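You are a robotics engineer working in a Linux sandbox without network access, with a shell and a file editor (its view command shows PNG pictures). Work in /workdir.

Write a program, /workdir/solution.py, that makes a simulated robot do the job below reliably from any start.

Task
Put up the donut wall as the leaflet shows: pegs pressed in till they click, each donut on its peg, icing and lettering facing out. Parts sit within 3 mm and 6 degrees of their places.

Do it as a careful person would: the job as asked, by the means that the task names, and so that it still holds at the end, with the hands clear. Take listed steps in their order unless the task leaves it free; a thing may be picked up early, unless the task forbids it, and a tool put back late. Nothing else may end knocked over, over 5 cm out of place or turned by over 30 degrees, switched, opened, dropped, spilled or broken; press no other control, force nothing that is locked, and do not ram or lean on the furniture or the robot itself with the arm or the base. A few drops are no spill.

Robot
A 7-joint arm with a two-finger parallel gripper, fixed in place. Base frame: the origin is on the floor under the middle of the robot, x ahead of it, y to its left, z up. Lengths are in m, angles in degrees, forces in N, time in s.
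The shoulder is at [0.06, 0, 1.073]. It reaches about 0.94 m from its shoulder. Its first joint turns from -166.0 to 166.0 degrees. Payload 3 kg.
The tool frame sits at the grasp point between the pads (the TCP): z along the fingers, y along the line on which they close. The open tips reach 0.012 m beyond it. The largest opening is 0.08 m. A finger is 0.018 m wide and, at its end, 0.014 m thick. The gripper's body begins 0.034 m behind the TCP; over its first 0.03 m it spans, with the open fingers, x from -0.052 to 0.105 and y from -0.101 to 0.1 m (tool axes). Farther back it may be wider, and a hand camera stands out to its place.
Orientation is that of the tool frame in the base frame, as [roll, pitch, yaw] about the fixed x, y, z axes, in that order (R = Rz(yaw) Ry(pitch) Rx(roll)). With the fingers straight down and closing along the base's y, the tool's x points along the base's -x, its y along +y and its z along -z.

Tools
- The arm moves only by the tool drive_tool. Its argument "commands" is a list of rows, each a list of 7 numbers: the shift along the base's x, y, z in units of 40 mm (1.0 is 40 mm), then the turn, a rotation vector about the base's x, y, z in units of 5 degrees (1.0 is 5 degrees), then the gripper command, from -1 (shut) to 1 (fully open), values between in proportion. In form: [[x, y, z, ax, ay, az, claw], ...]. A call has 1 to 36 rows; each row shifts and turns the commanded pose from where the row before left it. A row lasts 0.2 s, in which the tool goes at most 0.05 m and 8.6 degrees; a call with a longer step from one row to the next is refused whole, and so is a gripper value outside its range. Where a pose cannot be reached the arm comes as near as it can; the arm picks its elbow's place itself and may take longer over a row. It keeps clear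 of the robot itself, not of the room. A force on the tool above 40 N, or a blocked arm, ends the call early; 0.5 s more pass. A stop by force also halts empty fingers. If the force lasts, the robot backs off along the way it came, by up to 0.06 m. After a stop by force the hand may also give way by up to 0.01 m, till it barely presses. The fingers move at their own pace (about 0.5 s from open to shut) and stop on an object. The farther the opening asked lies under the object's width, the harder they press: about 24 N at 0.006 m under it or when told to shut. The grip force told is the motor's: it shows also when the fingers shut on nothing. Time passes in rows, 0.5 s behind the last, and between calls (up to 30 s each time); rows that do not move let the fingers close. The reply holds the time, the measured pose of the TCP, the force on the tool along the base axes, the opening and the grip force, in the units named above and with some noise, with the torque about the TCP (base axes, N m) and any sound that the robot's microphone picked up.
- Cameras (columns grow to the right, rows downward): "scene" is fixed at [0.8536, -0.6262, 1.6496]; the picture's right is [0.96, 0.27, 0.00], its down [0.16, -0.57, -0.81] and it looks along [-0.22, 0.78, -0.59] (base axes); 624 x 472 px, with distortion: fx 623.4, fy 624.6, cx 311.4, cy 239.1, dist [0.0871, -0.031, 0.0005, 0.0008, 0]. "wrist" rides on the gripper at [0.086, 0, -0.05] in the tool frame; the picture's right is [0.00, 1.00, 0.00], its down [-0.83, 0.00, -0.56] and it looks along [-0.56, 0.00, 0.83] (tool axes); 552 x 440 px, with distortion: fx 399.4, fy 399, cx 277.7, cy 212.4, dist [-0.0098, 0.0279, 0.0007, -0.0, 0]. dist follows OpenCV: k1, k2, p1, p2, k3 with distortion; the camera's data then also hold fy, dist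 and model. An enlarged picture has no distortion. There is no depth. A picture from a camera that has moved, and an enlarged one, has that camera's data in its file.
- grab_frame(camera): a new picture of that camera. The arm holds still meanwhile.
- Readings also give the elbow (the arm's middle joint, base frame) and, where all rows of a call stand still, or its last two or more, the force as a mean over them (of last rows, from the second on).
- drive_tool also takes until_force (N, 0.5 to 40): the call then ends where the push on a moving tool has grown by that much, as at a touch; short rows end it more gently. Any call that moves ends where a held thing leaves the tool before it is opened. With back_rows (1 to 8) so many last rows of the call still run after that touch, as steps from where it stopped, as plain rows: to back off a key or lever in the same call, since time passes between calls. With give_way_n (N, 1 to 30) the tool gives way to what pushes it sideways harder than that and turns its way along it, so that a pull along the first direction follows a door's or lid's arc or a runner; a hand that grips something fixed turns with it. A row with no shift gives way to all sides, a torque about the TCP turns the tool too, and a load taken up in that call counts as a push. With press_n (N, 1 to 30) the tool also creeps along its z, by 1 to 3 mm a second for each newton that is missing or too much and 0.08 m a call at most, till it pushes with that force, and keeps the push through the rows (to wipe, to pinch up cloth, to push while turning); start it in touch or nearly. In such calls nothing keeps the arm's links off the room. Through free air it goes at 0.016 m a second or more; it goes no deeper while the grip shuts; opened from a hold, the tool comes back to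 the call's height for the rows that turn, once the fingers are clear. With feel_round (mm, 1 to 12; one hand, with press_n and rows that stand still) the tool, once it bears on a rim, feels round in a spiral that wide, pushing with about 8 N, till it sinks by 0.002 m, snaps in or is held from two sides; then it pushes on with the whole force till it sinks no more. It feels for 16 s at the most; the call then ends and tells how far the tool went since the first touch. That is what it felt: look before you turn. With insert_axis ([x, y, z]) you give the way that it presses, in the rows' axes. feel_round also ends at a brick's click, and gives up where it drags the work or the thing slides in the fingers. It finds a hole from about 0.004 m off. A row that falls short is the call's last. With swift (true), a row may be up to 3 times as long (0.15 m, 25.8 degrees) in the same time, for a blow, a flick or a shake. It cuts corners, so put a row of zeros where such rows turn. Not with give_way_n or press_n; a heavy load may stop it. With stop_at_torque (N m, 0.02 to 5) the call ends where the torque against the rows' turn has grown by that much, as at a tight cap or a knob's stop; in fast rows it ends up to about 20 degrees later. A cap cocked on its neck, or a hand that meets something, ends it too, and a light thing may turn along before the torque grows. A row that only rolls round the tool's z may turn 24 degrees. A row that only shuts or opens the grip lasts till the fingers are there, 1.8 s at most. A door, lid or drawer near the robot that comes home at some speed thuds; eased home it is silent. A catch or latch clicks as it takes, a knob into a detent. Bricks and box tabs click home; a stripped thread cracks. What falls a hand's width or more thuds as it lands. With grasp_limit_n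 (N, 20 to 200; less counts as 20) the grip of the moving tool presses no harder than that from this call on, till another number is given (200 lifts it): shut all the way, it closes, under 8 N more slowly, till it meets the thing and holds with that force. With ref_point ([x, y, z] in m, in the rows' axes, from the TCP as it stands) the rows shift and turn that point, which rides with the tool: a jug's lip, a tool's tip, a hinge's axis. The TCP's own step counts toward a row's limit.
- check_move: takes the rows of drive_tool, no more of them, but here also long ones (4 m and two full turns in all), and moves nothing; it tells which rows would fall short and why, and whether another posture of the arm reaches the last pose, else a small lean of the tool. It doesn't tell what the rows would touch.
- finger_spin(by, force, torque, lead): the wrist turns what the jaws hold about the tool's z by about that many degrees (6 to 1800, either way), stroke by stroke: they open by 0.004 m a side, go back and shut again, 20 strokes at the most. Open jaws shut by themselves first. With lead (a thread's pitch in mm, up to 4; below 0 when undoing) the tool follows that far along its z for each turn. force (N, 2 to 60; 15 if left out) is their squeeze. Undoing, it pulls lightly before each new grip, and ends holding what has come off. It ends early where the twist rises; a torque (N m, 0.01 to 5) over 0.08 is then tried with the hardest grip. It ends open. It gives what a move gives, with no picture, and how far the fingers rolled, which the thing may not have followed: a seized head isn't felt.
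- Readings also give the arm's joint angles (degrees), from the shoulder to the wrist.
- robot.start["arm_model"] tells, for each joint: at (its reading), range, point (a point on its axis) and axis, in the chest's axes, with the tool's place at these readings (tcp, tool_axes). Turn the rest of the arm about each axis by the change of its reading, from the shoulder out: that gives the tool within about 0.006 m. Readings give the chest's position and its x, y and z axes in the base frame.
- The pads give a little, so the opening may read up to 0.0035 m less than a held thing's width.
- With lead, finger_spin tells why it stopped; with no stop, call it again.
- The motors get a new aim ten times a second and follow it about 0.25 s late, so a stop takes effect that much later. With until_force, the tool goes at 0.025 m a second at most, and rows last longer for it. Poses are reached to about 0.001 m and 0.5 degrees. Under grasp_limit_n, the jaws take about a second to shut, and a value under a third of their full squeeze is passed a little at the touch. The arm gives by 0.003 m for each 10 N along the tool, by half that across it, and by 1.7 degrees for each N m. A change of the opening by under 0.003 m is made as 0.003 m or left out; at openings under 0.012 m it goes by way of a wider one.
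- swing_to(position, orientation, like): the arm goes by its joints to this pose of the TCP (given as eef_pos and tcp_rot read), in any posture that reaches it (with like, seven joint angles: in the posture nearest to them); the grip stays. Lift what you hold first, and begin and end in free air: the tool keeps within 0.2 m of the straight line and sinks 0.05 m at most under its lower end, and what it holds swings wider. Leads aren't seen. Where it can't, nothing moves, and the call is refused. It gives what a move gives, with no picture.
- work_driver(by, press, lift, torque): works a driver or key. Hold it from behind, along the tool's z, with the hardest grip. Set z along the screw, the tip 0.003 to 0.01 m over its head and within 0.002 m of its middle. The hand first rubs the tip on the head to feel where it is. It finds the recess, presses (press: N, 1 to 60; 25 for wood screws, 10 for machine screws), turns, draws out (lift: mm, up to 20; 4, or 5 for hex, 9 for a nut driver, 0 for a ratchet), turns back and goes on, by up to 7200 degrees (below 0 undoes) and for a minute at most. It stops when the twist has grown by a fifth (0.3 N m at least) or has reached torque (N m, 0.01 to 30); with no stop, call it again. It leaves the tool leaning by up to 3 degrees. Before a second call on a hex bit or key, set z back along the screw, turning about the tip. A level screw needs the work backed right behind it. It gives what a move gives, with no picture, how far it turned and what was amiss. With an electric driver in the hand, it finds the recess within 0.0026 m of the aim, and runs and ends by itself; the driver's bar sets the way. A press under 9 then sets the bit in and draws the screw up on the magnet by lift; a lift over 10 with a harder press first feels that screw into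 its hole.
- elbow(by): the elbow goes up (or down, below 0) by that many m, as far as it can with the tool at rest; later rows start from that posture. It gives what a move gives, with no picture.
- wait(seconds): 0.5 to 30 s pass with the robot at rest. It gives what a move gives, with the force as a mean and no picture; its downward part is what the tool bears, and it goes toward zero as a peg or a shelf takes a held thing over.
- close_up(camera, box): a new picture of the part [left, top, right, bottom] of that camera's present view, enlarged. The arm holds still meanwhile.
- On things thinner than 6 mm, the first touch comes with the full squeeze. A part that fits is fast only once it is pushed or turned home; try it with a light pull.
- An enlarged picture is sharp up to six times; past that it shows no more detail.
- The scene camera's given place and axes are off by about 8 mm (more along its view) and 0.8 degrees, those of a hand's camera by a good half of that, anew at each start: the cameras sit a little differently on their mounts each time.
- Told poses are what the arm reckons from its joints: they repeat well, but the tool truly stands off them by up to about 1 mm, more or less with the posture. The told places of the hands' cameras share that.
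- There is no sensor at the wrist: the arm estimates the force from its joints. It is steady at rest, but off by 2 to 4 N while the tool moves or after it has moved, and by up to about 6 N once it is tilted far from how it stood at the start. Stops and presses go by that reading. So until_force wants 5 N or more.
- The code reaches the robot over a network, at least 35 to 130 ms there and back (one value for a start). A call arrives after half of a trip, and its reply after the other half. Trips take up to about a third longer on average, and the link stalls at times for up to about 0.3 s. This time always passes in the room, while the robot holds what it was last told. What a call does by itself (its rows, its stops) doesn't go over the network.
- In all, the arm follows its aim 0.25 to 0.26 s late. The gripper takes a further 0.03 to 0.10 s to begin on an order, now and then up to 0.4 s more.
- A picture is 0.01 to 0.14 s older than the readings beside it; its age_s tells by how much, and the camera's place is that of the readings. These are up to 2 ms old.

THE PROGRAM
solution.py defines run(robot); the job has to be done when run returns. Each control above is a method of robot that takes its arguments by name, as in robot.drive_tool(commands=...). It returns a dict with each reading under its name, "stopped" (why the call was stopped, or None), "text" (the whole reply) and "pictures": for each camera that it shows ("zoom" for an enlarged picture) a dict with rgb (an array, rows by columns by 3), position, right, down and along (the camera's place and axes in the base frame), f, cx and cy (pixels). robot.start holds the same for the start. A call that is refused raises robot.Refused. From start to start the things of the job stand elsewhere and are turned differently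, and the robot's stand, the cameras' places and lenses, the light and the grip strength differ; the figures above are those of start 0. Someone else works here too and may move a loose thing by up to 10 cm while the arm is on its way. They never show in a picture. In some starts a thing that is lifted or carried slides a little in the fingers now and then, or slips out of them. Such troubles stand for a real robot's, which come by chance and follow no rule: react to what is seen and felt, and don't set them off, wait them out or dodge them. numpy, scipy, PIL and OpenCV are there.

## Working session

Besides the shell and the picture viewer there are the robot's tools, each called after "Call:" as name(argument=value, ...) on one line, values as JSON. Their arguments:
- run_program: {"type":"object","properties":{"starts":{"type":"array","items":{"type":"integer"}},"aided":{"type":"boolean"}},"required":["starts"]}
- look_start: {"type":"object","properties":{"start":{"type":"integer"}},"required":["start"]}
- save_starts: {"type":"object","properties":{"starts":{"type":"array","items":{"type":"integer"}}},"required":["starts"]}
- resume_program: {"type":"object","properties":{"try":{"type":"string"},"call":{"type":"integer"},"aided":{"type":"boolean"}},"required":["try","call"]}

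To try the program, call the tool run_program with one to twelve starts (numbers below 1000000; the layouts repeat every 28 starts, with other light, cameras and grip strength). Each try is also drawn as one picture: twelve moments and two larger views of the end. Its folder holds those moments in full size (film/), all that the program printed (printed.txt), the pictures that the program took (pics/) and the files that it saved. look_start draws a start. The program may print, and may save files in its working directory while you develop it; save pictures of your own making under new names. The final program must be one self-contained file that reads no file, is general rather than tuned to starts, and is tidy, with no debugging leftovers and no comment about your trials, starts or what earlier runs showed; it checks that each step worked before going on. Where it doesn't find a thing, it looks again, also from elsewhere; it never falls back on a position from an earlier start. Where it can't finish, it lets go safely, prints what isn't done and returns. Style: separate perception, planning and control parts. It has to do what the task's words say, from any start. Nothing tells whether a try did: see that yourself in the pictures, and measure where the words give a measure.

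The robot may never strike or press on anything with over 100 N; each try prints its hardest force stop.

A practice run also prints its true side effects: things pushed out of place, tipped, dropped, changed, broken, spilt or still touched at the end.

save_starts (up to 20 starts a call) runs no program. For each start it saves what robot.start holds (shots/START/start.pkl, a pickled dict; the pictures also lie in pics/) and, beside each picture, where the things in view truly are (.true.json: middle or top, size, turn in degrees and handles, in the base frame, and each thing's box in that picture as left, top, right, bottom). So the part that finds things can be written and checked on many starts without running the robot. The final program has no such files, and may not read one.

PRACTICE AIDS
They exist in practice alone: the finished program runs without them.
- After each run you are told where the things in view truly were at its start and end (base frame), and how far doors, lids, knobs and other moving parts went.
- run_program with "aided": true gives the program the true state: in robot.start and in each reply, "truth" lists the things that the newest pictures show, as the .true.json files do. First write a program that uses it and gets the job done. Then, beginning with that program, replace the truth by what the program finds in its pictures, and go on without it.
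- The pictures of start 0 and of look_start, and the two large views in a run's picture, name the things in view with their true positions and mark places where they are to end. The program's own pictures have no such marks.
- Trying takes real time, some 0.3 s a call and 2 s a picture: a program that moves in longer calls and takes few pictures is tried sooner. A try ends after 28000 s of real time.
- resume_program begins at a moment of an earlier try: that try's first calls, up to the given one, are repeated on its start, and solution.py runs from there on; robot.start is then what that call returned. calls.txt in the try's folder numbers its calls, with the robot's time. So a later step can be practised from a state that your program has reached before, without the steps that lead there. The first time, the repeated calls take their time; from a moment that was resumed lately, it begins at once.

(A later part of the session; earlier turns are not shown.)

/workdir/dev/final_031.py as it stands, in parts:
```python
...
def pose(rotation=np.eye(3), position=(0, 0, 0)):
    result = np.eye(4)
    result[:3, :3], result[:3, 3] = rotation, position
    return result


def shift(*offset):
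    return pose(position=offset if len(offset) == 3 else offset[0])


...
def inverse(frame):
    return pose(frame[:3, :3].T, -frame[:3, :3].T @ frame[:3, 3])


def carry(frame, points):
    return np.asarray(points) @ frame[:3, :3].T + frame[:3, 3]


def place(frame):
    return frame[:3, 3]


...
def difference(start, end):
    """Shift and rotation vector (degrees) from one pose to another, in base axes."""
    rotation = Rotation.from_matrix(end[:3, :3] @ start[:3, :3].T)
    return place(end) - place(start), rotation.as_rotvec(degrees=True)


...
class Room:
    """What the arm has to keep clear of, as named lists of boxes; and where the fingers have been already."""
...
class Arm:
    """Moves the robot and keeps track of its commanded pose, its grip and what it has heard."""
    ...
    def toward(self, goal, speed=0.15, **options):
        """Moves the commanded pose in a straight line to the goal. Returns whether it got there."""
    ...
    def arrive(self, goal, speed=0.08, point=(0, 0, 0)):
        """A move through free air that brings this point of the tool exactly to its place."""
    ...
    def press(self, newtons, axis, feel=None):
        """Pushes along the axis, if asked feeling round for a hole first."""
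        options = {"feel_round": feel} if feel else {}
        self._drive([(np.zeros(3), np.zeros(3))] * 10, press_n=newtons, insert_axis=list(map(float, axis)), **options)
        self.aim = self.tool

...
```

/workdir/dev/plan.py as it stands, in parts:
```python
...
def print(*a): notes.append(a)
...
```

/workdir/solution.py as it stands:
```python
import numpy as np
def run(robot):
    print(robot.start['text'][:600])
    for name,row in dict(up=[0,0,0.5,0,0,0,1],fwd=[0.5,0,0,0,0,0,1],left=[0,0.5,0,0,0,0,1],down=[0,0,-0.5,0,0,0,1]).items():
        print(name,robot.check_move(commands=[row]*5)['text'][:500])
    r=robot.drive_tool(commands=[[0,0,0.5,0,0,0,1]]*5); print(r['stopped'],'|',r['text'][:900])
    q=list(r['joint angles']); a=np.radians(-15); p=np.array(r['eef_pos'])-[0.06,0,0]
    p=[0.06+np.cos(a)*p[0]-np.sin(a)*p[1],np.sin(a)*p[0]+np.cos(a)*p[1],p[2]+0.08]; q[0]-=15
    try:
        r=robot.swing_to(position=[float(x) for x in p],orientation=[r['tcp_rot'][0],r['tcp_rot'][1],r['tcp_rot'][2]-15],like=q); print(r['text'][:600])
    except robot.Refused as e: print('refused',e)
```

View /workdir/dev/g.png

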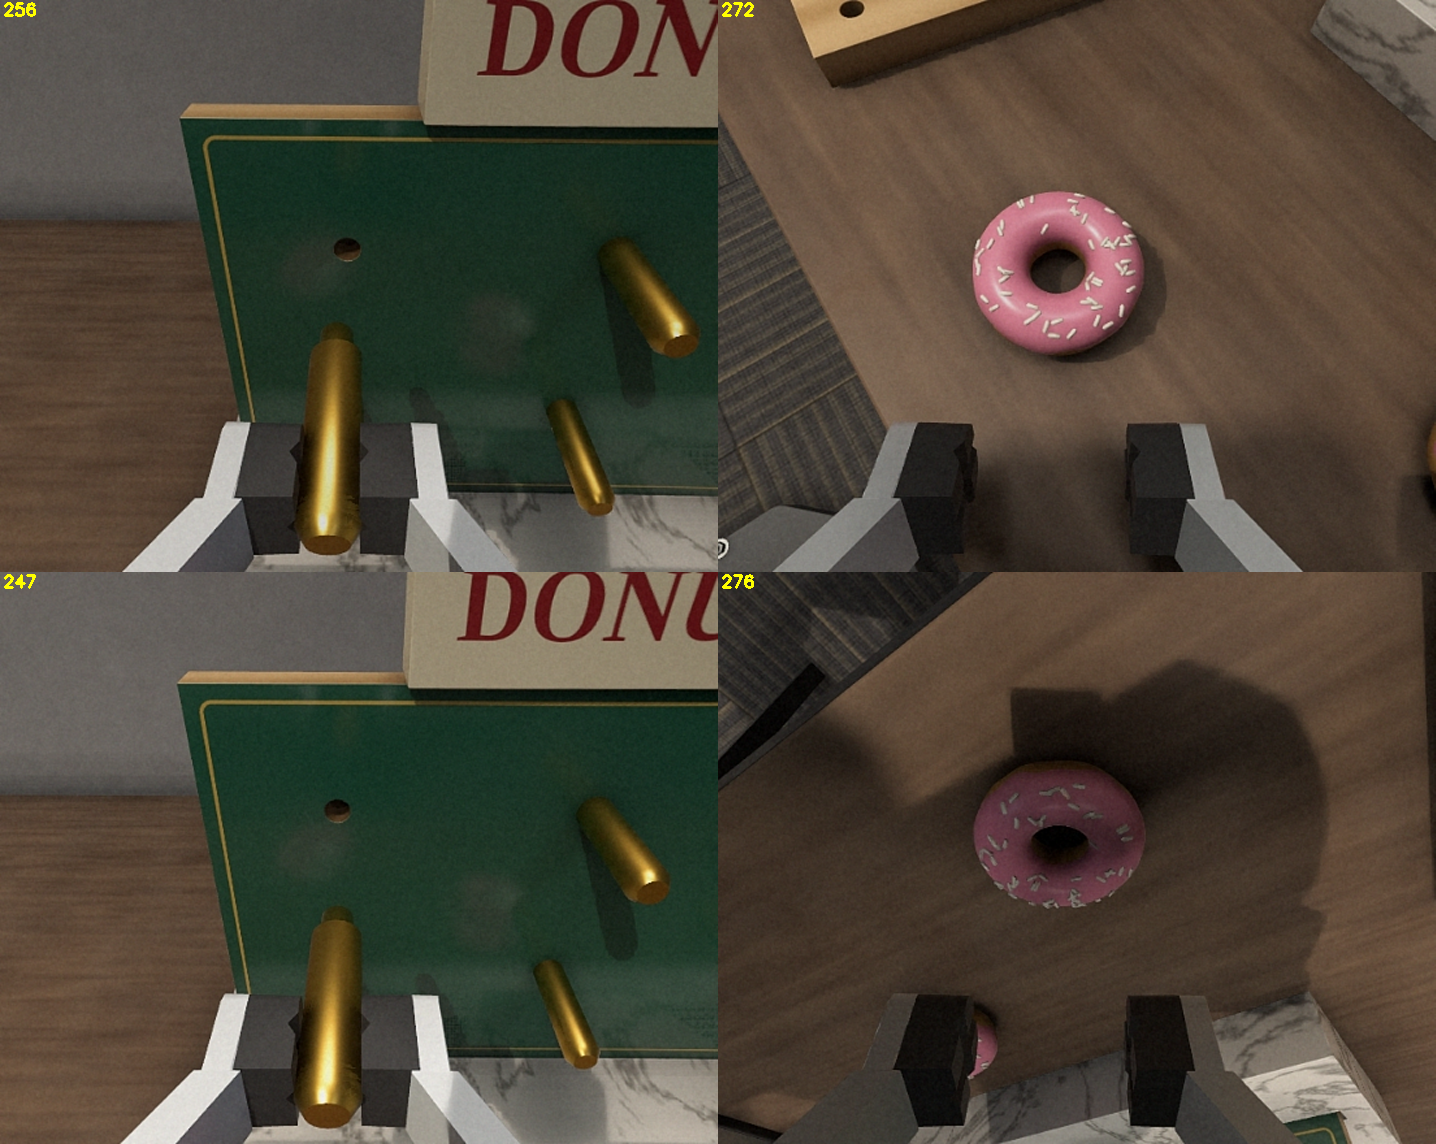

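```bash
cd /workdir && cp dev/final_031.py solution.py && cat >> solution.py <<'E'


def run(robot):
    import json
    np.set_printoptions(precision=4,suppress=True)
    r=robot.grab_frame(camera='wrist'); arm=Arm(robot,Room()); arm.reading=r
    print(r['text'][:330]); print(arm.tool)
    for t in r['truth']:
        if 'peg' in t['name']: print({k:v for k,v in t.items() if k not in('box',)}, carry(inverse(arm.tool),t['centre']))
E
cat dev/inhand.py | head -30; cat dev/plan0.py | head -50
```

```text
exec(open('/workdir/dev/lib.py').read())
# usage: inhand.py name tagregex run : truth of the nearest thing in the tool frame
import re
for r in sys.argv[3:]:
  for j,i in enumerate(shots(r)):
    if re.search(sys.argv[2],i['tag']):
        s=json.load(open(i['file'][:-4]+'.json')); u,_,v=np.linalg.svd(np.c_[s['right'],s['down'],s['along']]); tool=pose(u@v,s['position'])@inverse(CAMERA)
        T=[t for t in i['truth'] if sys.argv[1] in t['name']]
        if T:
            t=min(T,key=lambda t:np.linalg.norm(t['centre']-place(tool))); l=carry(inverse(tool),t['centre'])*1000
            if np.linalg.norm(l)<130: print(j,i['tag'],l.round(1),'tilt',t['tilt'],'yaw',t['yaw'],'tool tilt %.1f'%np.degrees(np.arccos(-tool[2,2])),'op',i['opening'])
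exec(open('/workdir/dev/lib.py').read())
exec(''.join(open(f).read() for f in sorted(glob.glob('/workdir/src/d*.py'))))
class FR:
    start=dict(tcp_rot=[-180,0,-180],eef_pos=[0.2154,0.4126,1.0658],opening=0.08,grip_force=0); start['joint angles']=[69.3,-18,0,138.8,0,59.1,69.4]
def world(run,stage):
    S=shots(run); job=Job(FR); foot=np.array(json.load(open(run+'/state.json'))['foot']); job.note_foot(foot); job.table=job.foot; job.room.furnish(foot)
    T=[i for i in S if i['kind']=='scene'][-1]['truth']+[t for i in S[:12] for t in i['truth']]
    g=lambda n:[t for t in T if n in t['name']][0]
    job.board_up=True; job.sign_up=stage>0; job.pegs_in=set(range(1,6)) if stage==1 else set(range(6)) if stage>1 else set(); job.note_wall(job.seat)
    h=g('board holder'); job.room.things['board holder']=[Box.on(standing(*h['centre'][:2],h['yaw']),BOARD_HOLDER)]
    h=g('peg holder'); job.peg_holder=standing(*h['centre'][:2],h['yaw']); job.note_pegs([]); job.room.expect_unseen(0.022 if stage else 0.06)
    tgt=carry(foot,(-0.15,0,0)); best=min((i for i in S if i['kind']=='wrist' and 'survey' in i['tag']),key=lambda i:np.linalg.norm(place(ground(pic_of(i),TABLE_Z))-tgt))
    pic=pic_of(best); job.see_table=lambda:pic; job.off=np.linalg.norm(place(ground(pic,TABLE_Z))-tgt)
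    return job,pic
class Done(Exception): pass
def done(*a): raise Done(a)
rng=np.random.default_rng(int(sys.argv[2]) if len(sys.argv)>2 else 0); print0=print; notes=[]
```

Call:
resume_program(try="031_start104", call=211, aided=true)

```text
start 104: the program crashed; ended at 340 s after 1 calls; force stops 0; side effects: dw peg0 is still touched; picture: runs/034_start104/film.png
truly, at the start (base frame, m): peg board middle [0.22, 0.703, 0.856], turned 58.0 degrees; donut sign middle [0.576, 0.658, 0.761], turned 76.0 degrees; pink ring donut middle [0.467, 0.354, 0.75], turned -176.0 degrees; brown ring donut middle [0.777, 0.126, 0.756], turned -109.0 degrees; white ring donut middle [0.706, 0.19, 0.757], turned 49.0 degrees; white ring donut middle [0.659, 0.282, 0.756], turned 177.0 degrees; pink ring donut middle [0.326, 0.388, 0.75], turned -135.0 degrees; brown ring donut middle [0.633, 0.032, 0.753], turned -125.0 degrees; donut peg middle [0.199, 0.517, 0.773], turned -54.0 degrees; donut peg middle [0.237, 0.545, 0.773], turned -54.0 degrees; donut peg middle [0.276, 0.573, 0.773], turned -54.0 degrees; donut peg middle [0.227, 0.478, 0.773], turned -54.0 degrees; donut peg middle [0.266, 0.506, 0.773], turned -54.0 degrees; donut peg middle [0.304, 0.535, 0.773], turned -54.0 degrees; peg holder middle [0.251, 0.526, 0.748], turned -54.0 degrees; marble foot middle [0.559, 0.467, 0.756], turned -45.0 degrees
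truly, at the end (base frame, m): peg board middle [0.555, 0.464, 0.856], turned -45.0 degrees; donut sign middle [0.555, 0.464, 0.969], turned -45.0 degrees; pink ring donut middle [0.467, 0.354, 0.75], turned -176.0 degrees; brown ring donut middle [0.777, 0.126, 0.756], turned -109.0 degrees; white ring donut middle [0.706, 0.19, 0.757], turned 49.0 degrees; white ring donut middle [0.659, 0.282, 0.756], turned 177.0 degrees; brown ring donut middle [0.633, 0.032, 0.753], turned -125.0 degrees; donut peg middle [0.438, 0.465, 0.906], turned -151.0 degrees; donut peg middle [0.599, 0.388, 0.906], turned -45.0 degrees; donut peg middle [0.539, 0.448, 0.906], turned 134.0 degrees; donut peg middle [0.479, 0.508, 0.831], turned -41.0 degrees; donut peg middle [0.539, 0.448, 0.831], turned 135.0 degrees; donut peg middle [0.599, 0.388, 0.831], turned 136.0 degrees; marble foot middle [0.559, 0.467, 0.756], turned -45.0 degrees; peg holder middle [0.25, 0.527, 0.748], turned -53.0 degrees; board holder middle [0.221, 0.703, 0.757], turned -31.0 degrees
taken
Traceback (most recent call last):
  File "solution.py", line 2652, in run
    print(r['text'][:330]); print(arm.tool)
                                  ^^^^^^^^
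  File "solution.py", line 1555, in tool
    rotation = Rotation.from_euler("xyz", self.reading["tcp_rot"], degrees=True)
                                          ~~~~~~~~~~~~^^^^^^^^^^^
KeyError: 'tcp_rot'
```

```bash
cd /workdir && cp dev/final_031.py solution.py && cat >> solution.py <<'E'


def run(robot):
    np.set_printoptions(precision=4,suppress=True)
    r=robot.wait(seconds=0.5); arm=Arm(robot,Room()); arm.reading=r; arm.aim=arm.tool; arm.width=0
    p=robot.grab_frame(camera='wrist')
    print(r['text'][:330]); print(arm.tool)
    for t in p['truth']:
        if 'peg' in t['name']: print({k:v for k,v in t.items() if k not in('box',)}, carry(inverse(arm.tool),t['centre']))
E
```

```text
(no output)
```

Call:
resume_program(try="031_start104", call=211, aided=true)

```text
start 104: the program ran to its end; ended at 342 s after 2 calls; force stops 0; side effects: dw peg0 is still touched; picture: runs/035_start104/film.png
truly, at the start (base frame, m): peg board middle [0.22, 0.703, 0.856], turned 58.0 degrees; donut sign middle [0.576, 0.658, 0.761], turned 76.0 degrees; pink ring donut middle [0.467, 0.354, 0.75], turned -176.0 degrees; brown ring donut middle [0.777, 0.126, 0.756], turned -109.0 degrees; white ring donut middle [0.706, 0.19, 0.757], turned 49.0 degrees; white ring donut middle [0.659, 0.282, 0.756], turned 177.0 degrees; pink ring donut middle [0.326, 0.388, 0.75], turned -135.0 degrees; brown ring donut middle [0.633, 0.032, 0.753], turned -125.0 degrees; donut peg middle [0.199, 0.517, 0.773], turned -54.0 degrees; donut peg middle [0.237, 0.545, 0.773], turned -54.0 degrees; donut peg middle [0.276, 0.573, 0.773], turned -54.0 degrees; donut peg middle [0.227, 0.478, 0.773], turned -54.0 degrees; donut peg middle [0.266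, 0.506, 0.773], turned -54.0 degrees; donut peg middle [0.304, 0.535, 0.773], turned -54.0 degrees; peg holder middle [0.251, 0.526, 0.748], turned -54.0 degrees; marble foot middle [0.559, 0.467, 0.756], turned -45.0 degrees
truly, at the end (base frame, m): peg board middle [0.555, 0.464, 0.856], turned -45.0 degrees; donut sign middle [0.555, 0.464, 0.969], turned -45.0 degrees; pink ring donut middle [0.467, 0.354, 0.75], turned -176.0 degrees; brown ring donut middle [0.777, 0.126, 0.756], turned -109.0 degrees; white ring donut middle [0.706, 0.19, 0.757], turned 49.0 degrees; white ring donut middle [0.659, 0.282, 0.756], turned 177.0 degrees; brown ring donut middle [0.633, 0.032, 0.753], turned -125.0 degrees; donut peg middle [0.438, 0.465, 0.906], turned -153.0 degrees; donut peg middle [0.599, 0.388, 0.906], turned -45.0 degrees; donut peg middle [0.539, 0.448, 0.906], turned 134.0 degrees; donut peg middle [0.479, 0.508, 0.831], turned -41.0 degrees; donut peg middle [0.539, 0.448, 0.831], turned 135.0 degrees; donut peg middle [0.599, 0.388, 0.831], turned 136.0 degrees; marble foot middle [0.559, 0.467, 0.756], turned -45.0 degrees; peg holder middle [0.25, 0.527, 0.748], turned -53.0 degrees; board holder middle [0.221, 0.703, 0.757], turned -31.0 degrees
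time: 341.4
eef_pos: [0.4257, 0.4523, 0.9062]
tcp_rot: [-175.6, -90.0, 40.6]
force: [-1.2, -1.4, 3.0]
mean force: [-1.14, -1.37, 2.93]
torque: [-0.11, 0.26, 0.27]
opening: 0.0114
grip_force: 30.4
joint angles: [-35.4, 85.4, 68.3, 140.6, 156.6, 62.8, -70.5]
elbow: [0.3629, -0.121, 1.068]
chest position: [-0.0003, -0.0001, 1.0729]
[[ 0.      0.7071  0.7071  0.4257]
 [ 0.     -0.7071  0.7071  0.4523]
 [ 1.     -0.     -0.      0.9062]
 [ 0.      0.      0.      1.    ]]
{'name': 'peg board', 'centre': [0.555, 0.464, 0.856], 'size': [0.26, 0.216, 0.012], 'yaw': -45.0, 'tilt': 90, 'foot_top_z': [0.748, 0.964]} [-0.0502  0.0832  0.0997]
{'name': 'donut peg', 'centre': [0.438, 0.465, 0.906], 'size': [0.012, 0.012, 0.051], 'yaw': -153.0, 'tilt': 90, 'foot_top_z': [0.899, 0.912]} [-0.0002 -0.0003  0.0177]
{'name': 'donut peg', 'centre': [0.599, 0.388, 0.906], 'size': [0.012, 0.012, 0.051], 'yaw': -45.0, 'tilt': 91, 'foot_top_z': [0.899, 0.912]} [-0.0002  0.168   0.0771]
{'name': 'donut peg', 'centre': [0.539, 0.448, 0.906], 'size': [0.012, 0.012, 0.051], 'yaw': 134.0, 'tilt': 90, 'foot_top_z': [0.9, 0.912]} [-0.0002  0.0832  0.0771]
{'name': 'donut peg', 'centre': [0.479, 0.508, 0.831], 'size': [0.012, 0.012, 0.051], 'yaw': -41.0, 'tilt': 90, 'foot_top_z': [0.825, 0.837]} [-0.0752 -0.0017  0.0771]
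{'name': 'donut peg', 'centre': [0.539, 0.448, 0.831], 'size': [0.012, 0.012, 0.051], 'yaw': 135.0, 'tilt': 90, 'foot_top_z': [0.822, 0.84]} [-0.0752  0.0832  0.0771]
{'name': 'donut peg', 'centre': [0.599, 0.388, 0.831], 'size': [0.012, 0.012, 0.051], 'yaw': 136.0, 'tilt': 90, 'foot_top_z': [0.823, 0.839]} [-0.0752  0.168   0.0771]
{'name': 'peg holder', 'centre': [0.25, 0.527, 0.748], 'size': [0.084, 0.136, 0.016], 'yaw': -53.0, 'tilt': 0, 'foot_top_z': [0.74, 0.756]} [-0.1582 -0.1771 -0.0714]
```

```bash
cd /workdir && cp dev/final_031.py solution.py && cat >> solution.py <<'E'


def run(robot):
    np.set_printoptions(precision=4,suppress=True)
    arm=Arm(robot,Room()); arm.width=0; T=arm.tool; axis=T[:3,2]; R=T[:3,:3]
    def show(tag):
        r=arm.reading; ex=[l for l in r['text'].splitlines() if l.startswith(('heard','the tool went','stopped'))]
        p=robot.grab_frame(camera='wrist'); pegs=[t for t in p['truth'] if t['name']=='donut peg']; b=[t for t in p['truth'] if t['name']=='peg board'][0]
        t=min(pegs,key=lambda t:np.linalg.norm(t['centre']-place(arm.tool)))
        print(tag,'t',r['time'],'tcp',(carry(inverse(T),place(arm.tool))*1000).round(1),'rot',(difference(T,arm.tool)[1]@R).round(1),'F',(np.array(r['force'])@R).round(1),'Tq',(np.array(r['torque'])@R).round(2),'peg',(carry(inverse(T),t['centre'])*1000).round(0),t['tilt'],'board',(carry(inverse(T),b['centre'])*1000).round(0),b['tilt'],ex)
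    show('start')
    off=shift(-0.0002,-0.0016,0)
    arm.arrive(T@off@shift(0,0,0.0594-0.017)); show('near')
    arm.toward(T@off@shift(0,0,0.0594-0.009),0.02,until_force=8); show('touch')
    arm.press(8,axis,3); show('feel')
    for n in (10,13,16,19):
        if not arm.clicked: arm.press(n,axis); show('press %d'%n)
E
```

```text
(no output)
```

Call:
resume_program(try="031_start104", call=211, aided=true)

```text
start 104: the program ran to its end; ended at 348 s after 7 calls; force stops 0; side effects: dw peg0 is still touched; picture: runs/036_start104/film.png
truly, at the start (base frame, m): peg board middle [0.22, 0.703, 0.856], turned 58.0 degrees; donut sign middle [0.576, 0.658, 0.761], turned 76.0 degrees; pink ring donut middle [0.467, 0.354, 0.75], turned -176.0 degrees; brown ring donut middle [0.777, 0.126, 0.756], turned -109.0 degrees; white ring donut middle [0.706, 0.19, 0.757], turned 49.0 degrees; white ring donut middle [0.659, 0.282, 0.756], turned 177.0 degrees; pink ring donut middle [0.326, 0.388, 0.75], turned -135.0 degrees; brown ring donut middle [0.633, 0.032, 0.753], turned -125.0 degrees; donut peg middle [0.199, 0.517, 0.773], turned -54.0 degrees; donut peg middle [0.237, 0.545, 0.773], turned -54.0 degrees; donut peg middle [0.276, 0.573, 0.773], turned -54.0 degrees; donut peg middle [0.227, 0.478, 0.773], turned -54.0 degrees; donut peg middle [0.266, 0.506, 0.773], turned -54.0 degrees; donut peg middle [0.304, 0.535, 0.773], turned -54.0 degrees; peg holder middle [0.251, 0.526, 0.748], turned -54.0 degrees; marble foot middle [0.559, 0.467, 0.756], turned -45.0 degrees
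truly, at the end (base frame, m): peg board middle [0.557, 0.466, 0.856], turned -45.0 degrees; donut sign middle [0.56, 0.468, 0.969], turned -45.0 degrees; pink ring donut middle [0.467, 0.354, 0.75], turned -176.0 degrees; brown ring donut middle [0.777, 0.126, 0.756], turned -109.0 degrees; white ring donut middle [0.706, 0.19, 0.757], turned 49.0 degrees; white ring donut middle [0.659, 0.282, 0.756], turned 177.0 degrees; pink ring donut middle [0.326, 0.388, 0.75], turned -135.0 degrees; brown ring donut middle [0.633, 0.032, 0.753], turned -125.0 degrees; donut peg middle [0.482, 0.511, 0.906], turned 158.0 degrees; donut peg middle [0.602, 0.391, 0.906], turned -45.0 degrees; donut peg middle [0.542, 0.451, 0.907], turned 134.0 degrees; donut peg middle [0.481, 0.51, 0.832], turned 11.0 degrees; donut peg middle [0.541, 0.45, 0.832], turned 133.0 degrees; donut peg middle [0.601, 0.389, 0.832], turned 137.0 degrees; marble foot middle [0.559, 0.467, 0.756], turned -45.0 degrees; peg holder middle [0.25, 0.527, 0.748], turned -53.0 degrees
start t 340.2 tcp [0. 0. 0.] rot [0. 0. 0.] F [ 2.9  0.2 -1.8] Tq [ 0.3  -0.25  0.11] peg [-0. -0. 18.] 90 board [-50.  83. 100.] 90 []
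near t 342.2 tcp [-0.2 -2.  42.9] rot [ 0.1 -0.  -0. ] F [ 2.7  1.5 -2.3] Tq [ 0.43 -0.12  0.18] peg [-1. -2. 60.] 90 board [-50.  83. 100.] 90 []
touch t 343.3 tcp [-0.5 -2.8 50.4] rot [ 0. -0. -0.] F [ 3.   1.2 -2.1] Tq [ 0.44 -0.15  0.12] peg [-1. -3. 68.] 90 board [-50.  83. 100.] 90 []
feel t 348.2 tcp [ 0.4 -1.9 63.9] rot [ 0.2 -0.4 -0.1] F [ 3.   0.6 -3.5] Tq [ 0.33 -0.11  0.1 ] peg [-0. -2. 81.] 90 board [-50.  83. 103.] 88 ['the tool went since the first touch: [0.0054, 0.0048, 0.0007]', 'heard: snap', 'stopped in row 10: it sank and bears again, or is held from two sides; the commanded pose is now the measured one']
```

```bash
cd /workdir && cp dev/final_031.py solution.py && cat >> solution.py <<'E'


def run(robot):
    np.set_printoptions(precision=4,suppress=True)
    arm=Arm(robot,Room()); arm.width=0; s=0.5**0.5; T=pose(np.array([[0,s,s],[0,-s,s],[1,0,0]]),(0.4257,0.4523,0.9062)); R=T[:3,:3]
    axis=R@np.array([-np.sin(np.radians(1)),0,np.cos(np.radians(1))])
    def show(tag):
        r=arm.reading; ex=[l[:90] for l in r['text'].splitlines() if l.startswith(('heard','the tool went','stopped'))]
        p=robot.grab_frame(camera='wrist'); pegs=[t for t in p['truth'] if t['name']=='donut peg']; b=[t for t in p['truth'] if t['name']=='peg board'][0]
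        t=min(pegs,key=lambda t:np.linalg.norm(t['centre']-place(arm.tool)))
        print(tag,'t',r['time'],'tcp',(carry(inverse(T),place(arm.tool))*1000).round(1),'rot',(difference(T,arm.tool)[1]@R).round(1),'F',(np.array(r['force'])@R).round(1),'Tq',(np.array(r['torque'])@R).round(2),'peg',(carry(inverse(T),t['centre'])*1000).round(0),t['tilt'],'board',(carry(inverse(T),b['centre'])*1000).round(0),b['tilt'],ex)
    show('start')
    arm.press(8,axis,3); show('feel')
    for n in (10,13,16,19):
        if not arm.clicked: arm.press(n,axis); show('press %d'%n)
E
```

```text
(no output)
```

Call:
resume_program(try="031_start104", call=213, aided=true)

```text
start 104: the program ran to its end; ended at 361 s after 9 calls; force stops 0; side effects: dw peg0 is still touched; picture: runs/037_start104/film.png
truly, at the start (base frame, m): peg board middle [0.22, 0.703, 0.856], turned 58.0 degrees; donut sign middle [0.576, 0.658, 0.761], turned 76.0 degrees; pink ring donut middle [0.467, 0.354, 0.75], turned -176.0 degrees; brown ring donut middle [0.777, 0.126, 0.756], turned -109.0 degrees; white ring donut middle [0.706, 0.19, 0.757], turned 49.0 degrees; white ring donut middle [0.659, 0.282, 0.756], turned 177.0 degrees; pink ring donut middle [0.326, 0.388, 0.75], turned -135.0 degrees; brown ring donut middle [0.633, 0.032, 0.753], turned -125.0 degrees; donut peg middle [0.199, 0.517, 0.773], turned -54.0 degrees; donut peg middle [0.237, 0.545, 0.773], turned -54.0 degrees; donut peg middle [0.276, 0.573, 0.773], turned -54.0 degrees; donut peg middle [0.227, 0.478, 0.773], turned -54.0 degrees; donut peg middle [0.266, 0.506, 0.773], turned -54.0 degrees; donut peg middle [0.304, 0.535, 0.773], turned -54.0 degrees; peg holder middle [0.251,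 0.526, 0.748], turned -54.0 degrees; marble foot middle [0.559, 0.467, 0.756], turned -45.0 degrees
truly, at the end (base frame, m): peg board middle [0.558, 0.467, 0.856], turned -45.0 degrees; donut sign middle [0.561, 0.469, 0.969], turned -45.0 degrees; pink ring donut middle [0.467, 0.354, 0.75], turned -176.0 degrees; brown ring donut middle [0.777, 0.126, 0.756], turned -109.0 degrees; white ring donut middle [0.706, 0.19, 0.757], turned 49.0 degrees; white ring donut middle [0.659, 0.282, 0.756], turned 177.0 degrees; pink ring donut middle [0.326, 0.388, 0.75], turned -135.0 degrees; brown ring donut middle [0.633, 0.032, 0.753], turned -125.0 degrees; donut peg middle [0.483, 0.512, 0.905], turned 149.0 degrees; donut peg middle [0.603, 0.392, 0.907], turned -45.0 degrees; donut peg middle [0.543, 0.452, 0.907], turned 134.0 degrees; donut peg middle [0.481, 0.51, 0.832], turned 15.0 degrees; donut peg middle [0.541, 0.45, 0.832], turned 133.0 degrees; donut peg middle [0.601, 0.39, 0.832], turned 137.0 degrees; marble foot middle [0.559, 0.467, 0.756], turned -45.0 degrees; peg holder middle [0.25, 0.527, 0.748], turned -53.0 degrees
start t 344.3 tcp [-1.4  2.1 55. ] rot [ 0.1 -1.1 -0. ] F [ 3.3  1.2 -3.9] Tq [ 0.38 -0.08  0.14] peg [-2.  3. 73.] 89 board [-50.  83. 103.] 88 ['stopped in row 6: the force on the tool changed by as much as was asked; the commanded pos']
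feel t 352.6 tcp [-0.6 -1.  60.1] rot [ 0.7 -1.3 -0.1] F [ 3.3  1.3 -3.1] Tq [ 0.37 -0.23  0.15] peg [-1. -1. 78.] 92 board [-50.  83. 103.] 88 ['the tool went since the first touch: [0.0013, 0.0054, 0.0007]', 'stopped in row 10: it sank and bears again, or is held from two sides; the commanded pose ']
press 10 t 355.3 tcp [-0.6 -1.  60.8] rot [ 0.8 -1.3 -0. ] F [ 3.4  1.6 -9.5] Tq [ 0.32 -0.19  0.15] peg [-1. -1. 79.] 92 board [-50.  83. 104.] 88 []
press 13 t 358.1 tcp [-0.7 -1.3 61.3] rot [ 0.7 -1.3 -0. ] F [  3.7   2.6 -13.2] Tq [ 0.33 -0.17  0.13] peg [-1. -2. 80.] 92 board [-50.  83. 104.] 88 []
press 16 t 360.9 tcp [-0.4 -1.6 64.6] rot [ 0.7 -1.1 -0. ] F [  5.7   2.5 -14.9] Tq [ 0.32 -0.09  0.06] peg [-1. -2. 83.] 92 board [-50.  83. 104.] 88 ['heard: snap']
```

```bash
cd /workdir && cat > dev/presses.py <<'E'
import sys
for d in sys.argv[1:]:
    L=[l.split() for l in open(d+'/calls.txt')]; t=[0]+[float(l[1]) for l in L]; out=[]
    i=0
    while i<len(L):
        if L[i][3].startswith('grab'):
            j=i+1
            while j<len(L) and L[j][3].startswith('drive'): j+=1
            du=[round(t[k+1]-t[k],1) for k in range(i+1,j)]
            if len(du)>=6 and max(du)>2.9: out.append('%s:%s'%(L[i][0],du))
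            i=j
        else: i+=1
    print(d[-12:]); print('\n'.join('   '+o for o in out))
E
python dev/presses.py runs/031_start104 runs/031_start106 runs/031_start107 runs/031_start103 | cut -c1-150
cp dev/final_031.py solution.py && cat >> solution.py <<'E'


def run(robot):
    np.set_printoptions(precision=4,suppress=True)
    arm=Arm(robot,Room()); arm.width=0; s=0.5**0.5; T=pose(np.array([[0,s,s],[0,-s,s],[1,0,0]]),(0.4257,0.4523,0.9062)); R=T[:3,:3]
    axis=R@np.array([-np.sin(np.radians(1)),0,np.cos(np.radians(1))])
    def show(tag):
        r=arm.reading; ex=[l[:60] for l in r['text'].splitlines() if l.startswith(('heard','stopped'))]
        p=robot.grab_frame(camera='wrist'); pegs=[t for t in p['truth'] if t['name']=='donut peg']; b=[t for t in p['truth'] if t['name']=='peg board'][0]
        t=min(pegs,key=lambda t:np.linalg.norm(t['centre']-place(arm.tool))); f=[(t['centre'],t['yaw'],t['tilt']) for t in p['truth'] if 'foot' in t['name']]
        print(tag,'tcp',(carry(inverse(T),place(arm.tool))*1000).round(1),'F',(np.array(r['force'])@R).round(1),'peg',(carry(inverse(T),t['centre'])*1000).round(0),'board',(carry(inverse(T),b['centre'])*1000).round(0),b['tilt'],f,ex)
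    arm.press(8,axis,3); show('feel')
    for n in (10,13,16,16,18,20,22,24,26):
        arm.press(n,axis); show('press %d'%n)
E
```

```text
031_start104
   101:[1.9, 0.9, 1.8, 6.7, 0.9, 1.0, 1.8]
   124:[1.9, 1.0, 3.1, 0.8, 1.0, 1.8]
   147:[1.9, 1.8, 3.0, 0.8, 1.1, 2.0]
   169:[1.8, 1.1, 4.2, 0.8, 1.1, 1.0]
   190:[1.9, 1.1, 3.6, 0.8, 1.0, 1.1]
   211:[2.1, 2.0, 8.4, 2.6, 2.7, 1.8, 1.0]
   219:[1.9, 0.9, 0.8, 1.0, 8.2, 2.7, 2.6, 0.9, 1.9, 0.9, 1.1, 1.0]
031_start106
   392:[1.9, 0.8, 0.9, 1.8, 3.4, 0.8, 1.0, 1.8]
   415:[1.9, 1.0, 3.1, 0.9, 1.0, 1.8]
   439:[1.9, 0.8, 1.0, 4.3, 0.9, 1.0, 1.7]
   460:[2.0, 1.1, 3.6, 0.8, 1.0, 1.0]
   480:[1.9, 1.0, 3.6, 0.8, 0.8, 1.0]
   502:[1.9, 1.0, 3.9, 0.9, 1.0, 1.8]
031_start107
   98:[1.9, 1.0, 4.0, 0.8, 1.0, 1.0]
   122:[2.6, 1.8, 3.4, 0.8, 1.0, 1.0]
   145:[1.9, 0.8, 0.8, 1.8, 3.9, 0.8, 1.0, 1.0]
   167:[2.6, 0.8, 0.8, 1.0, 4.2, 0.8, 1.0, 1.0]
   191:[1.9, 1.8, 4.9, 0.8, 1.0, 1.8]
   213:[2.7, 1.8, 3.7, 0.8, 1.0, 1.0]
031_start103
   103:[1.8, 0.9, 4.2, 0.7, 1.0, 1.7]
   124:[1.8, 0.9, 4.1, 0.7, 1.0, 0.9]
   144:[1.8, 1.0, 3.7, 0.7, 1.0, 1.7]
   167:[1.8, 0.9, 5.5, 0.8, 0.9, 1.8]
   191:[1.8, 1.8, 3.8, 0.7, 1.0, 1.7]
   202:[0.8, 2.1, 0.8, 0.9, 1.8, 1.0, 3.9, 1.0, 0.9]
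   216:[1.3, 2.1, 0.7, 1.0, 1.7, 1.0, 4.0, 0.9, 1.8]
   229:[1.3, 2.1, 0.8, 0.9, 1.8, 1.7, 4.0, 1.8, 1.8]
   263:[1.8, 1.8, 4.1, 0.8, 1.0, 1.7]
```

Call:
resume_program(try="031_start104", call=213, aided=true)

```text
start 104: the program ran to its end; ended at 378 s after 20 calls; force stops 0; side effects: dw peg0 is still touched; picture: runs/038_start104/film.png
truly, at the start (base frame, m): peg board middle [0.22, 0.703, 0.856], turned 58.0 degrees; donut sign middle [0.576, 0.658, 0.761], turned 76.0 degrees; pink ring donut middle [0.467, 0.354, 0.75], turned -176.0 degrees; brown ring donut middle [0.777, 0.126, 0.756], turned -109.0 degrees; white ring donut middle [0.706, 0.19, 0.757], turned 49.0 degrees; white ring donut middle [0.659, 0.282, 0.756], turned 177.0 degrees; pink ring donut middle [0.326, 0.388, 0.75], turned -135.0 degrees; brown ring donut middle [0.633, 0.032, 0.753], turned -125.0 degrees; donut peg middle [0.199, 0.517, 0.773], turned -54.0 degrees; donut peg middle [0.237, 0.545, 0.773], turned -54.0 degrees; donut peg middle [0.276, 0.573, 0.773], turned -54.0 degrees; donut peg middle [0.227, 0.478, 0.773], turned -54.0 degrees; donut peg middle [0.266, 0.506, 0.773], turned -54.0 degrees; donut peg middle [0.304, 0.535, 0.773], turned -54.0 degrees; peg holder middle [0.251, 0.526, 0.748], turned -54.0 degrees; marble foot middle [0.559, 0.467, 0.756], turned -45.0 degrees
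truly, at the end (base frame, m): peg board middle [0.564, 0.474, 0.861], turned -45.0 degrees; donut sign middle [0.573, 0.482, 0.973], turned -45.0 degrees; pink ring donut middle [0.467, 0.354, 0.75], turned -176.0 degrees; brown ring donut middle [0.777, 0.126, 0.756], turned -109.0 degrees; white ring donut middle [0.706, 0.19, 0.757], turned 49.0 degrees; white ring donut middle [0.659, 0.282, 0.756], turned 177.0 degrees; pink ring donut middle [0.326, 0.388, 0.75], turned -135.0 degrees; brown ring donut middle [0.633, 0.032, 0.753], turned -125.0 degrees; donut peg middle [0.492, 0.522, 0.912], turned 74.0 degrees; donut peg middle [0.612, 0.402, 0.913], turned -45.0 degrees; donut peg middle [0.552, 0.462, 0.913], turned 134.0 degrees; donut peg middle [0.486, 0.516, 0.838], turned 35.0 degrees; donut peg middle [0.546, 0.456, 0.839], turned 129.0 degrees; donut peg middle [0.606, 0.395, 0.839], turned 139.0 degrees; marble foot middle [0.56, 0.468, 0.761], turned -45.0 degrees; peg holder middle [0.25, 0.527, 0.748], turned -53.0 degrees
feel tcp [ 2.5 -1.2 63.7] F [ 2.9  0.9 -4.7] peg [ 1. -2. 81.] board [-50.  83. 103.] 88 [([0.559, 0.467, 0.756], -45.0, 0)] ['heard: snap', 'stopped in row 10: it sank and bears again, or is held from ']
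press 10 tcp [ 2.5 -1.3 64.3] F [ 3.7  0.5 -9.1] peg [ 1. -2. 83.] board [-50.  83. 104.] 88 [([0.559, 0.467, 0.756], -45.0, 0)] []
press 13 tcp [ 2.4 -1.4 64.5] F [  4.2   1.7 -12.2] peg [ 1. -2. 83.] board [-50.  83. 104.] 88 [([0.559, 0.467, 0.756], -45.0, 0)] []
press 16 tcp [ 2.3 -1.6 64.9] F [  4.    2.2 -15.8] peg [ 1. -2. 83.] board [-50.  83. 104.] 88 [([0.559, 0.467, 0.756], -45.0, 0)] []
press 16 tcp [ 2.3 -1.6 65. ] F [  3.9   2.1 -15.8] peg [ 1. -2. 83.] board [-50.  83. 104.] 88 [([0.559, 0.467, 0.756], -45.0, 0)] []
press 18 tcp [ 2.5 -1.7 65.9] F [  4.6   4.1 -17.7] peg [ 1. -2. 84.] board [-50.  83. 104.] 88 [([0.559, 0.467, 0.756], -45.0, 0)] []
press 20 tcp [ 3.4 -1.8 68.6] F [  8.2   2.6 -20.3] peg [ 2. -2. 87.] board [-49.  83. 107.] 87 [([0.559, 0.467, 0.757], -45.0, 1)] []
press 22 tcp [ 4.4 -1.8 71.6] F [  8.9   3.  -20.8] peg [ 3. -2. 90.] board [-47.  83. 108.] 86 [([0.559, 0.467, 0.759], -45.0, 2)] []
press 24 tcp [ 5.6 -1.9 74.7] F [ 11.5   2.4 -22.9] peg [ 5. -2. 93.] board [-46.  83. 111.] 84 [([0.559, 0.468, 0.76], -45.0, 3)] []
press 26 tcp [ 6.5 -2.2 77.7] F [ 16.3   3.9 -23.5] peg [ 6. -2. 96.] board [-45.  82. 113.] 83 [([0.56, 0.468, 0.761], -45.0, 4)] []
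```

```bash
cd /workdir && ls && wc -l src/* && cat src/a_head.py && cat mk.sh mkfinal.sh
```

```text
dev
mk.sh
mkfinal.sh
pics
runs
shots
solution.py
src
start0
   139 src/a_head.py
   323 src/b1_camera.py
   178 src/b2_things.py
   176 src/b3_small.py
    90 src/b4_wall.py
   156 src/b5_fallen.py
   290 src/c1_kin.py
   174 src/c2_grasps.py
   162 src/d1_arm.py
   188 src/d2_bench.py
   785 src/d3_job.py
  2661 total
"""Puts up the donut wall: board into the foot, sign on its tab, six pegs, six donuts.

Poses are 4 x 4 matrices in the base frame; lengths are in m and angles in degrees, but for the
planner's joint vectors, which are in radians. The frames of the foot, the board and the sign have
their origin in the middle of the underside, x away from the onlooker, y to the left and z up.
A peg's frame lies in its shoulder and a donut's in its middle, with z out of the wall.
"""
import collections
import contextlib
import copy
import functools
import itertools
import warnings

import cv2
import numpy as np
from scipy import ndimage
from scipy.spatial.transform import Rotation

# ------------------------------------------------------------------------------------------------
# The kit and the leaflet's plan
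# ------------------------------------------------------------------------------------------------
TABLE_Z = 0.74
FOOT = np.array([0.140, 0.290, 0.032])
SLOT = np.array([0.0128, 0.261, 0.024])
SLOT_X = -0.004
BOARD = np.array([0.012, 0.260, 0.200])
TAB = np.array([0.010, 0.060, 0.016])
BOARD_HOLDER = np.array([0.080, 0.120, 0.035])
SIGN = np.array([0.020, 0.130, 0.042])
PEG_RADIUS, PEG_BODY, PEG_TENON = 0.006, 0.042, 0.009
PEG_SIZE = np.array([2 * PEG_RADIUS, 2 * PEG_RADIUS, PEG_BODY + PEG_TENON])
PEG_HOLDER = np.array([0.084, 0.136, 0.016])
PEG_PITCH = 0.048
DONUT_RADIUS, DONUT_HOLE, DONUT_HEIGHT = 0.027, 0.0087, 0.020
DONUT_STANDOFF, DONUT_SAG = 0.0165, 0.0027
HOLE_RADIUS = 0.00425
HOLES = [(y, z) for z in (0.158, 0.082) for y in (0.085, 0.0, -0.085)]
PEG_ORDER = [5, 4, 3, 1, 2, 0]
ICINGS = ["pink", "brown", "white", "white", "pink", "brown"]

X, Y, Z = np.eye(3)


class Trouble(Exception):
    """A step did not work."""


class Missing(Trouble):
    """A thing was looked for everywhere in vain."""


# ------------------------------------------------------------------------------------------------
# Geometry
# ------------------------------------------------------------------------------------------------
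def unit(v):
    return v / np.maximum(np.linalg.norm(v, axis=-1, keepdims=True), 1e-12)


def pose(rotation=np.eye(3), position=(0, 0, 0)):
    result = np.eye(4)
    result[:3, :3], result[:3, 3] = rotation, position
    return result


def shift(*offset):
    return pose(position=offset if len(offset) == 3 else offset[0])


def turn(axis, degrees):
    return pose(cv2.Rodrigues(np.radians(degrees) * np.asarray(axis, float))[0])


def inverse(frame):
    return pose(frame[:3, :3].T, -frame[:3, :3].T @ frame[:3, 3])


def carry(frame, points):
    return np.asarray(points) @ frame[:3, :3].T + frame[:3, 3]


def place(frame):
    return frame[:3, 3]


def nudge(step):
    """The small motion that a shift (m) and a rotation vector (degrees) stand for."""
    return pose(cv2.Rodrigues(np.radians(np.asarray(step[3:6], float)))[0], step[:3])


def difference(start, end):
    """Shift and rotation vector (degrees) from one pose to another, in base axes."""
    rotation = Rotation.from_matrix(end[:3, :3] @ start[:3, :3].T)
    return place(end) - place(start), rotation.as_rotvec(degrees=True)


def apart(first, second):
    """Distance and angle between two poses."""
    return tuple(np.linalg.norm(part) for part in difference(first, second))


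def standing(x, y, yaw, z=TABLE_Z):
    return shift(x, y, z) @ turn(Z, yaw)


def heading(vector):
    return np.degrees(np.arctan2(vector[1], vector[0]))


def bearing(degrees):
    return np.array([np.cos(np.radians(degrees)), np.sin(np.radians(degrees)), 0.0])


def either_way(*values):
    return (0, *values, *(-value for value in values))


def along_axis(axis, position):
    """A pose whose z is the given axis."""
    axis = unit(axis)
    side = unit(np.cross(axis, X if abs(axis[0]) < 0.9 else Y))
    return pose(np.c_[np.cross(side, axis), side, axis], position)


def on_wall(board, index, standoff=0.0, sag=0.0):
    """The frame of a peg or donut this far out from a hole of the board; its x points up."""
    y, z = HOLES[index]
    return board @ pose(np.c_[Z, Y, -X], (-BOARD[0] / 2 - standoff, y, z - sag))


def donut_place(board, index):
    return on_wall(board, index, DONUT_STANDOFF, DONUT_SAG)


def lean_of(board):
    """How far the board leans back."""
    return -np.degrees(np.arcsin(board[2, 0]))


cd /workdir; cat src/a_*.py src/b*.py src/c*.py src/d*.py dev/dbg.py dev/run_dev.py > solution.py; python -c "exec(open('solution.py').read())"
cd /workdir; python dev/final.py
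```

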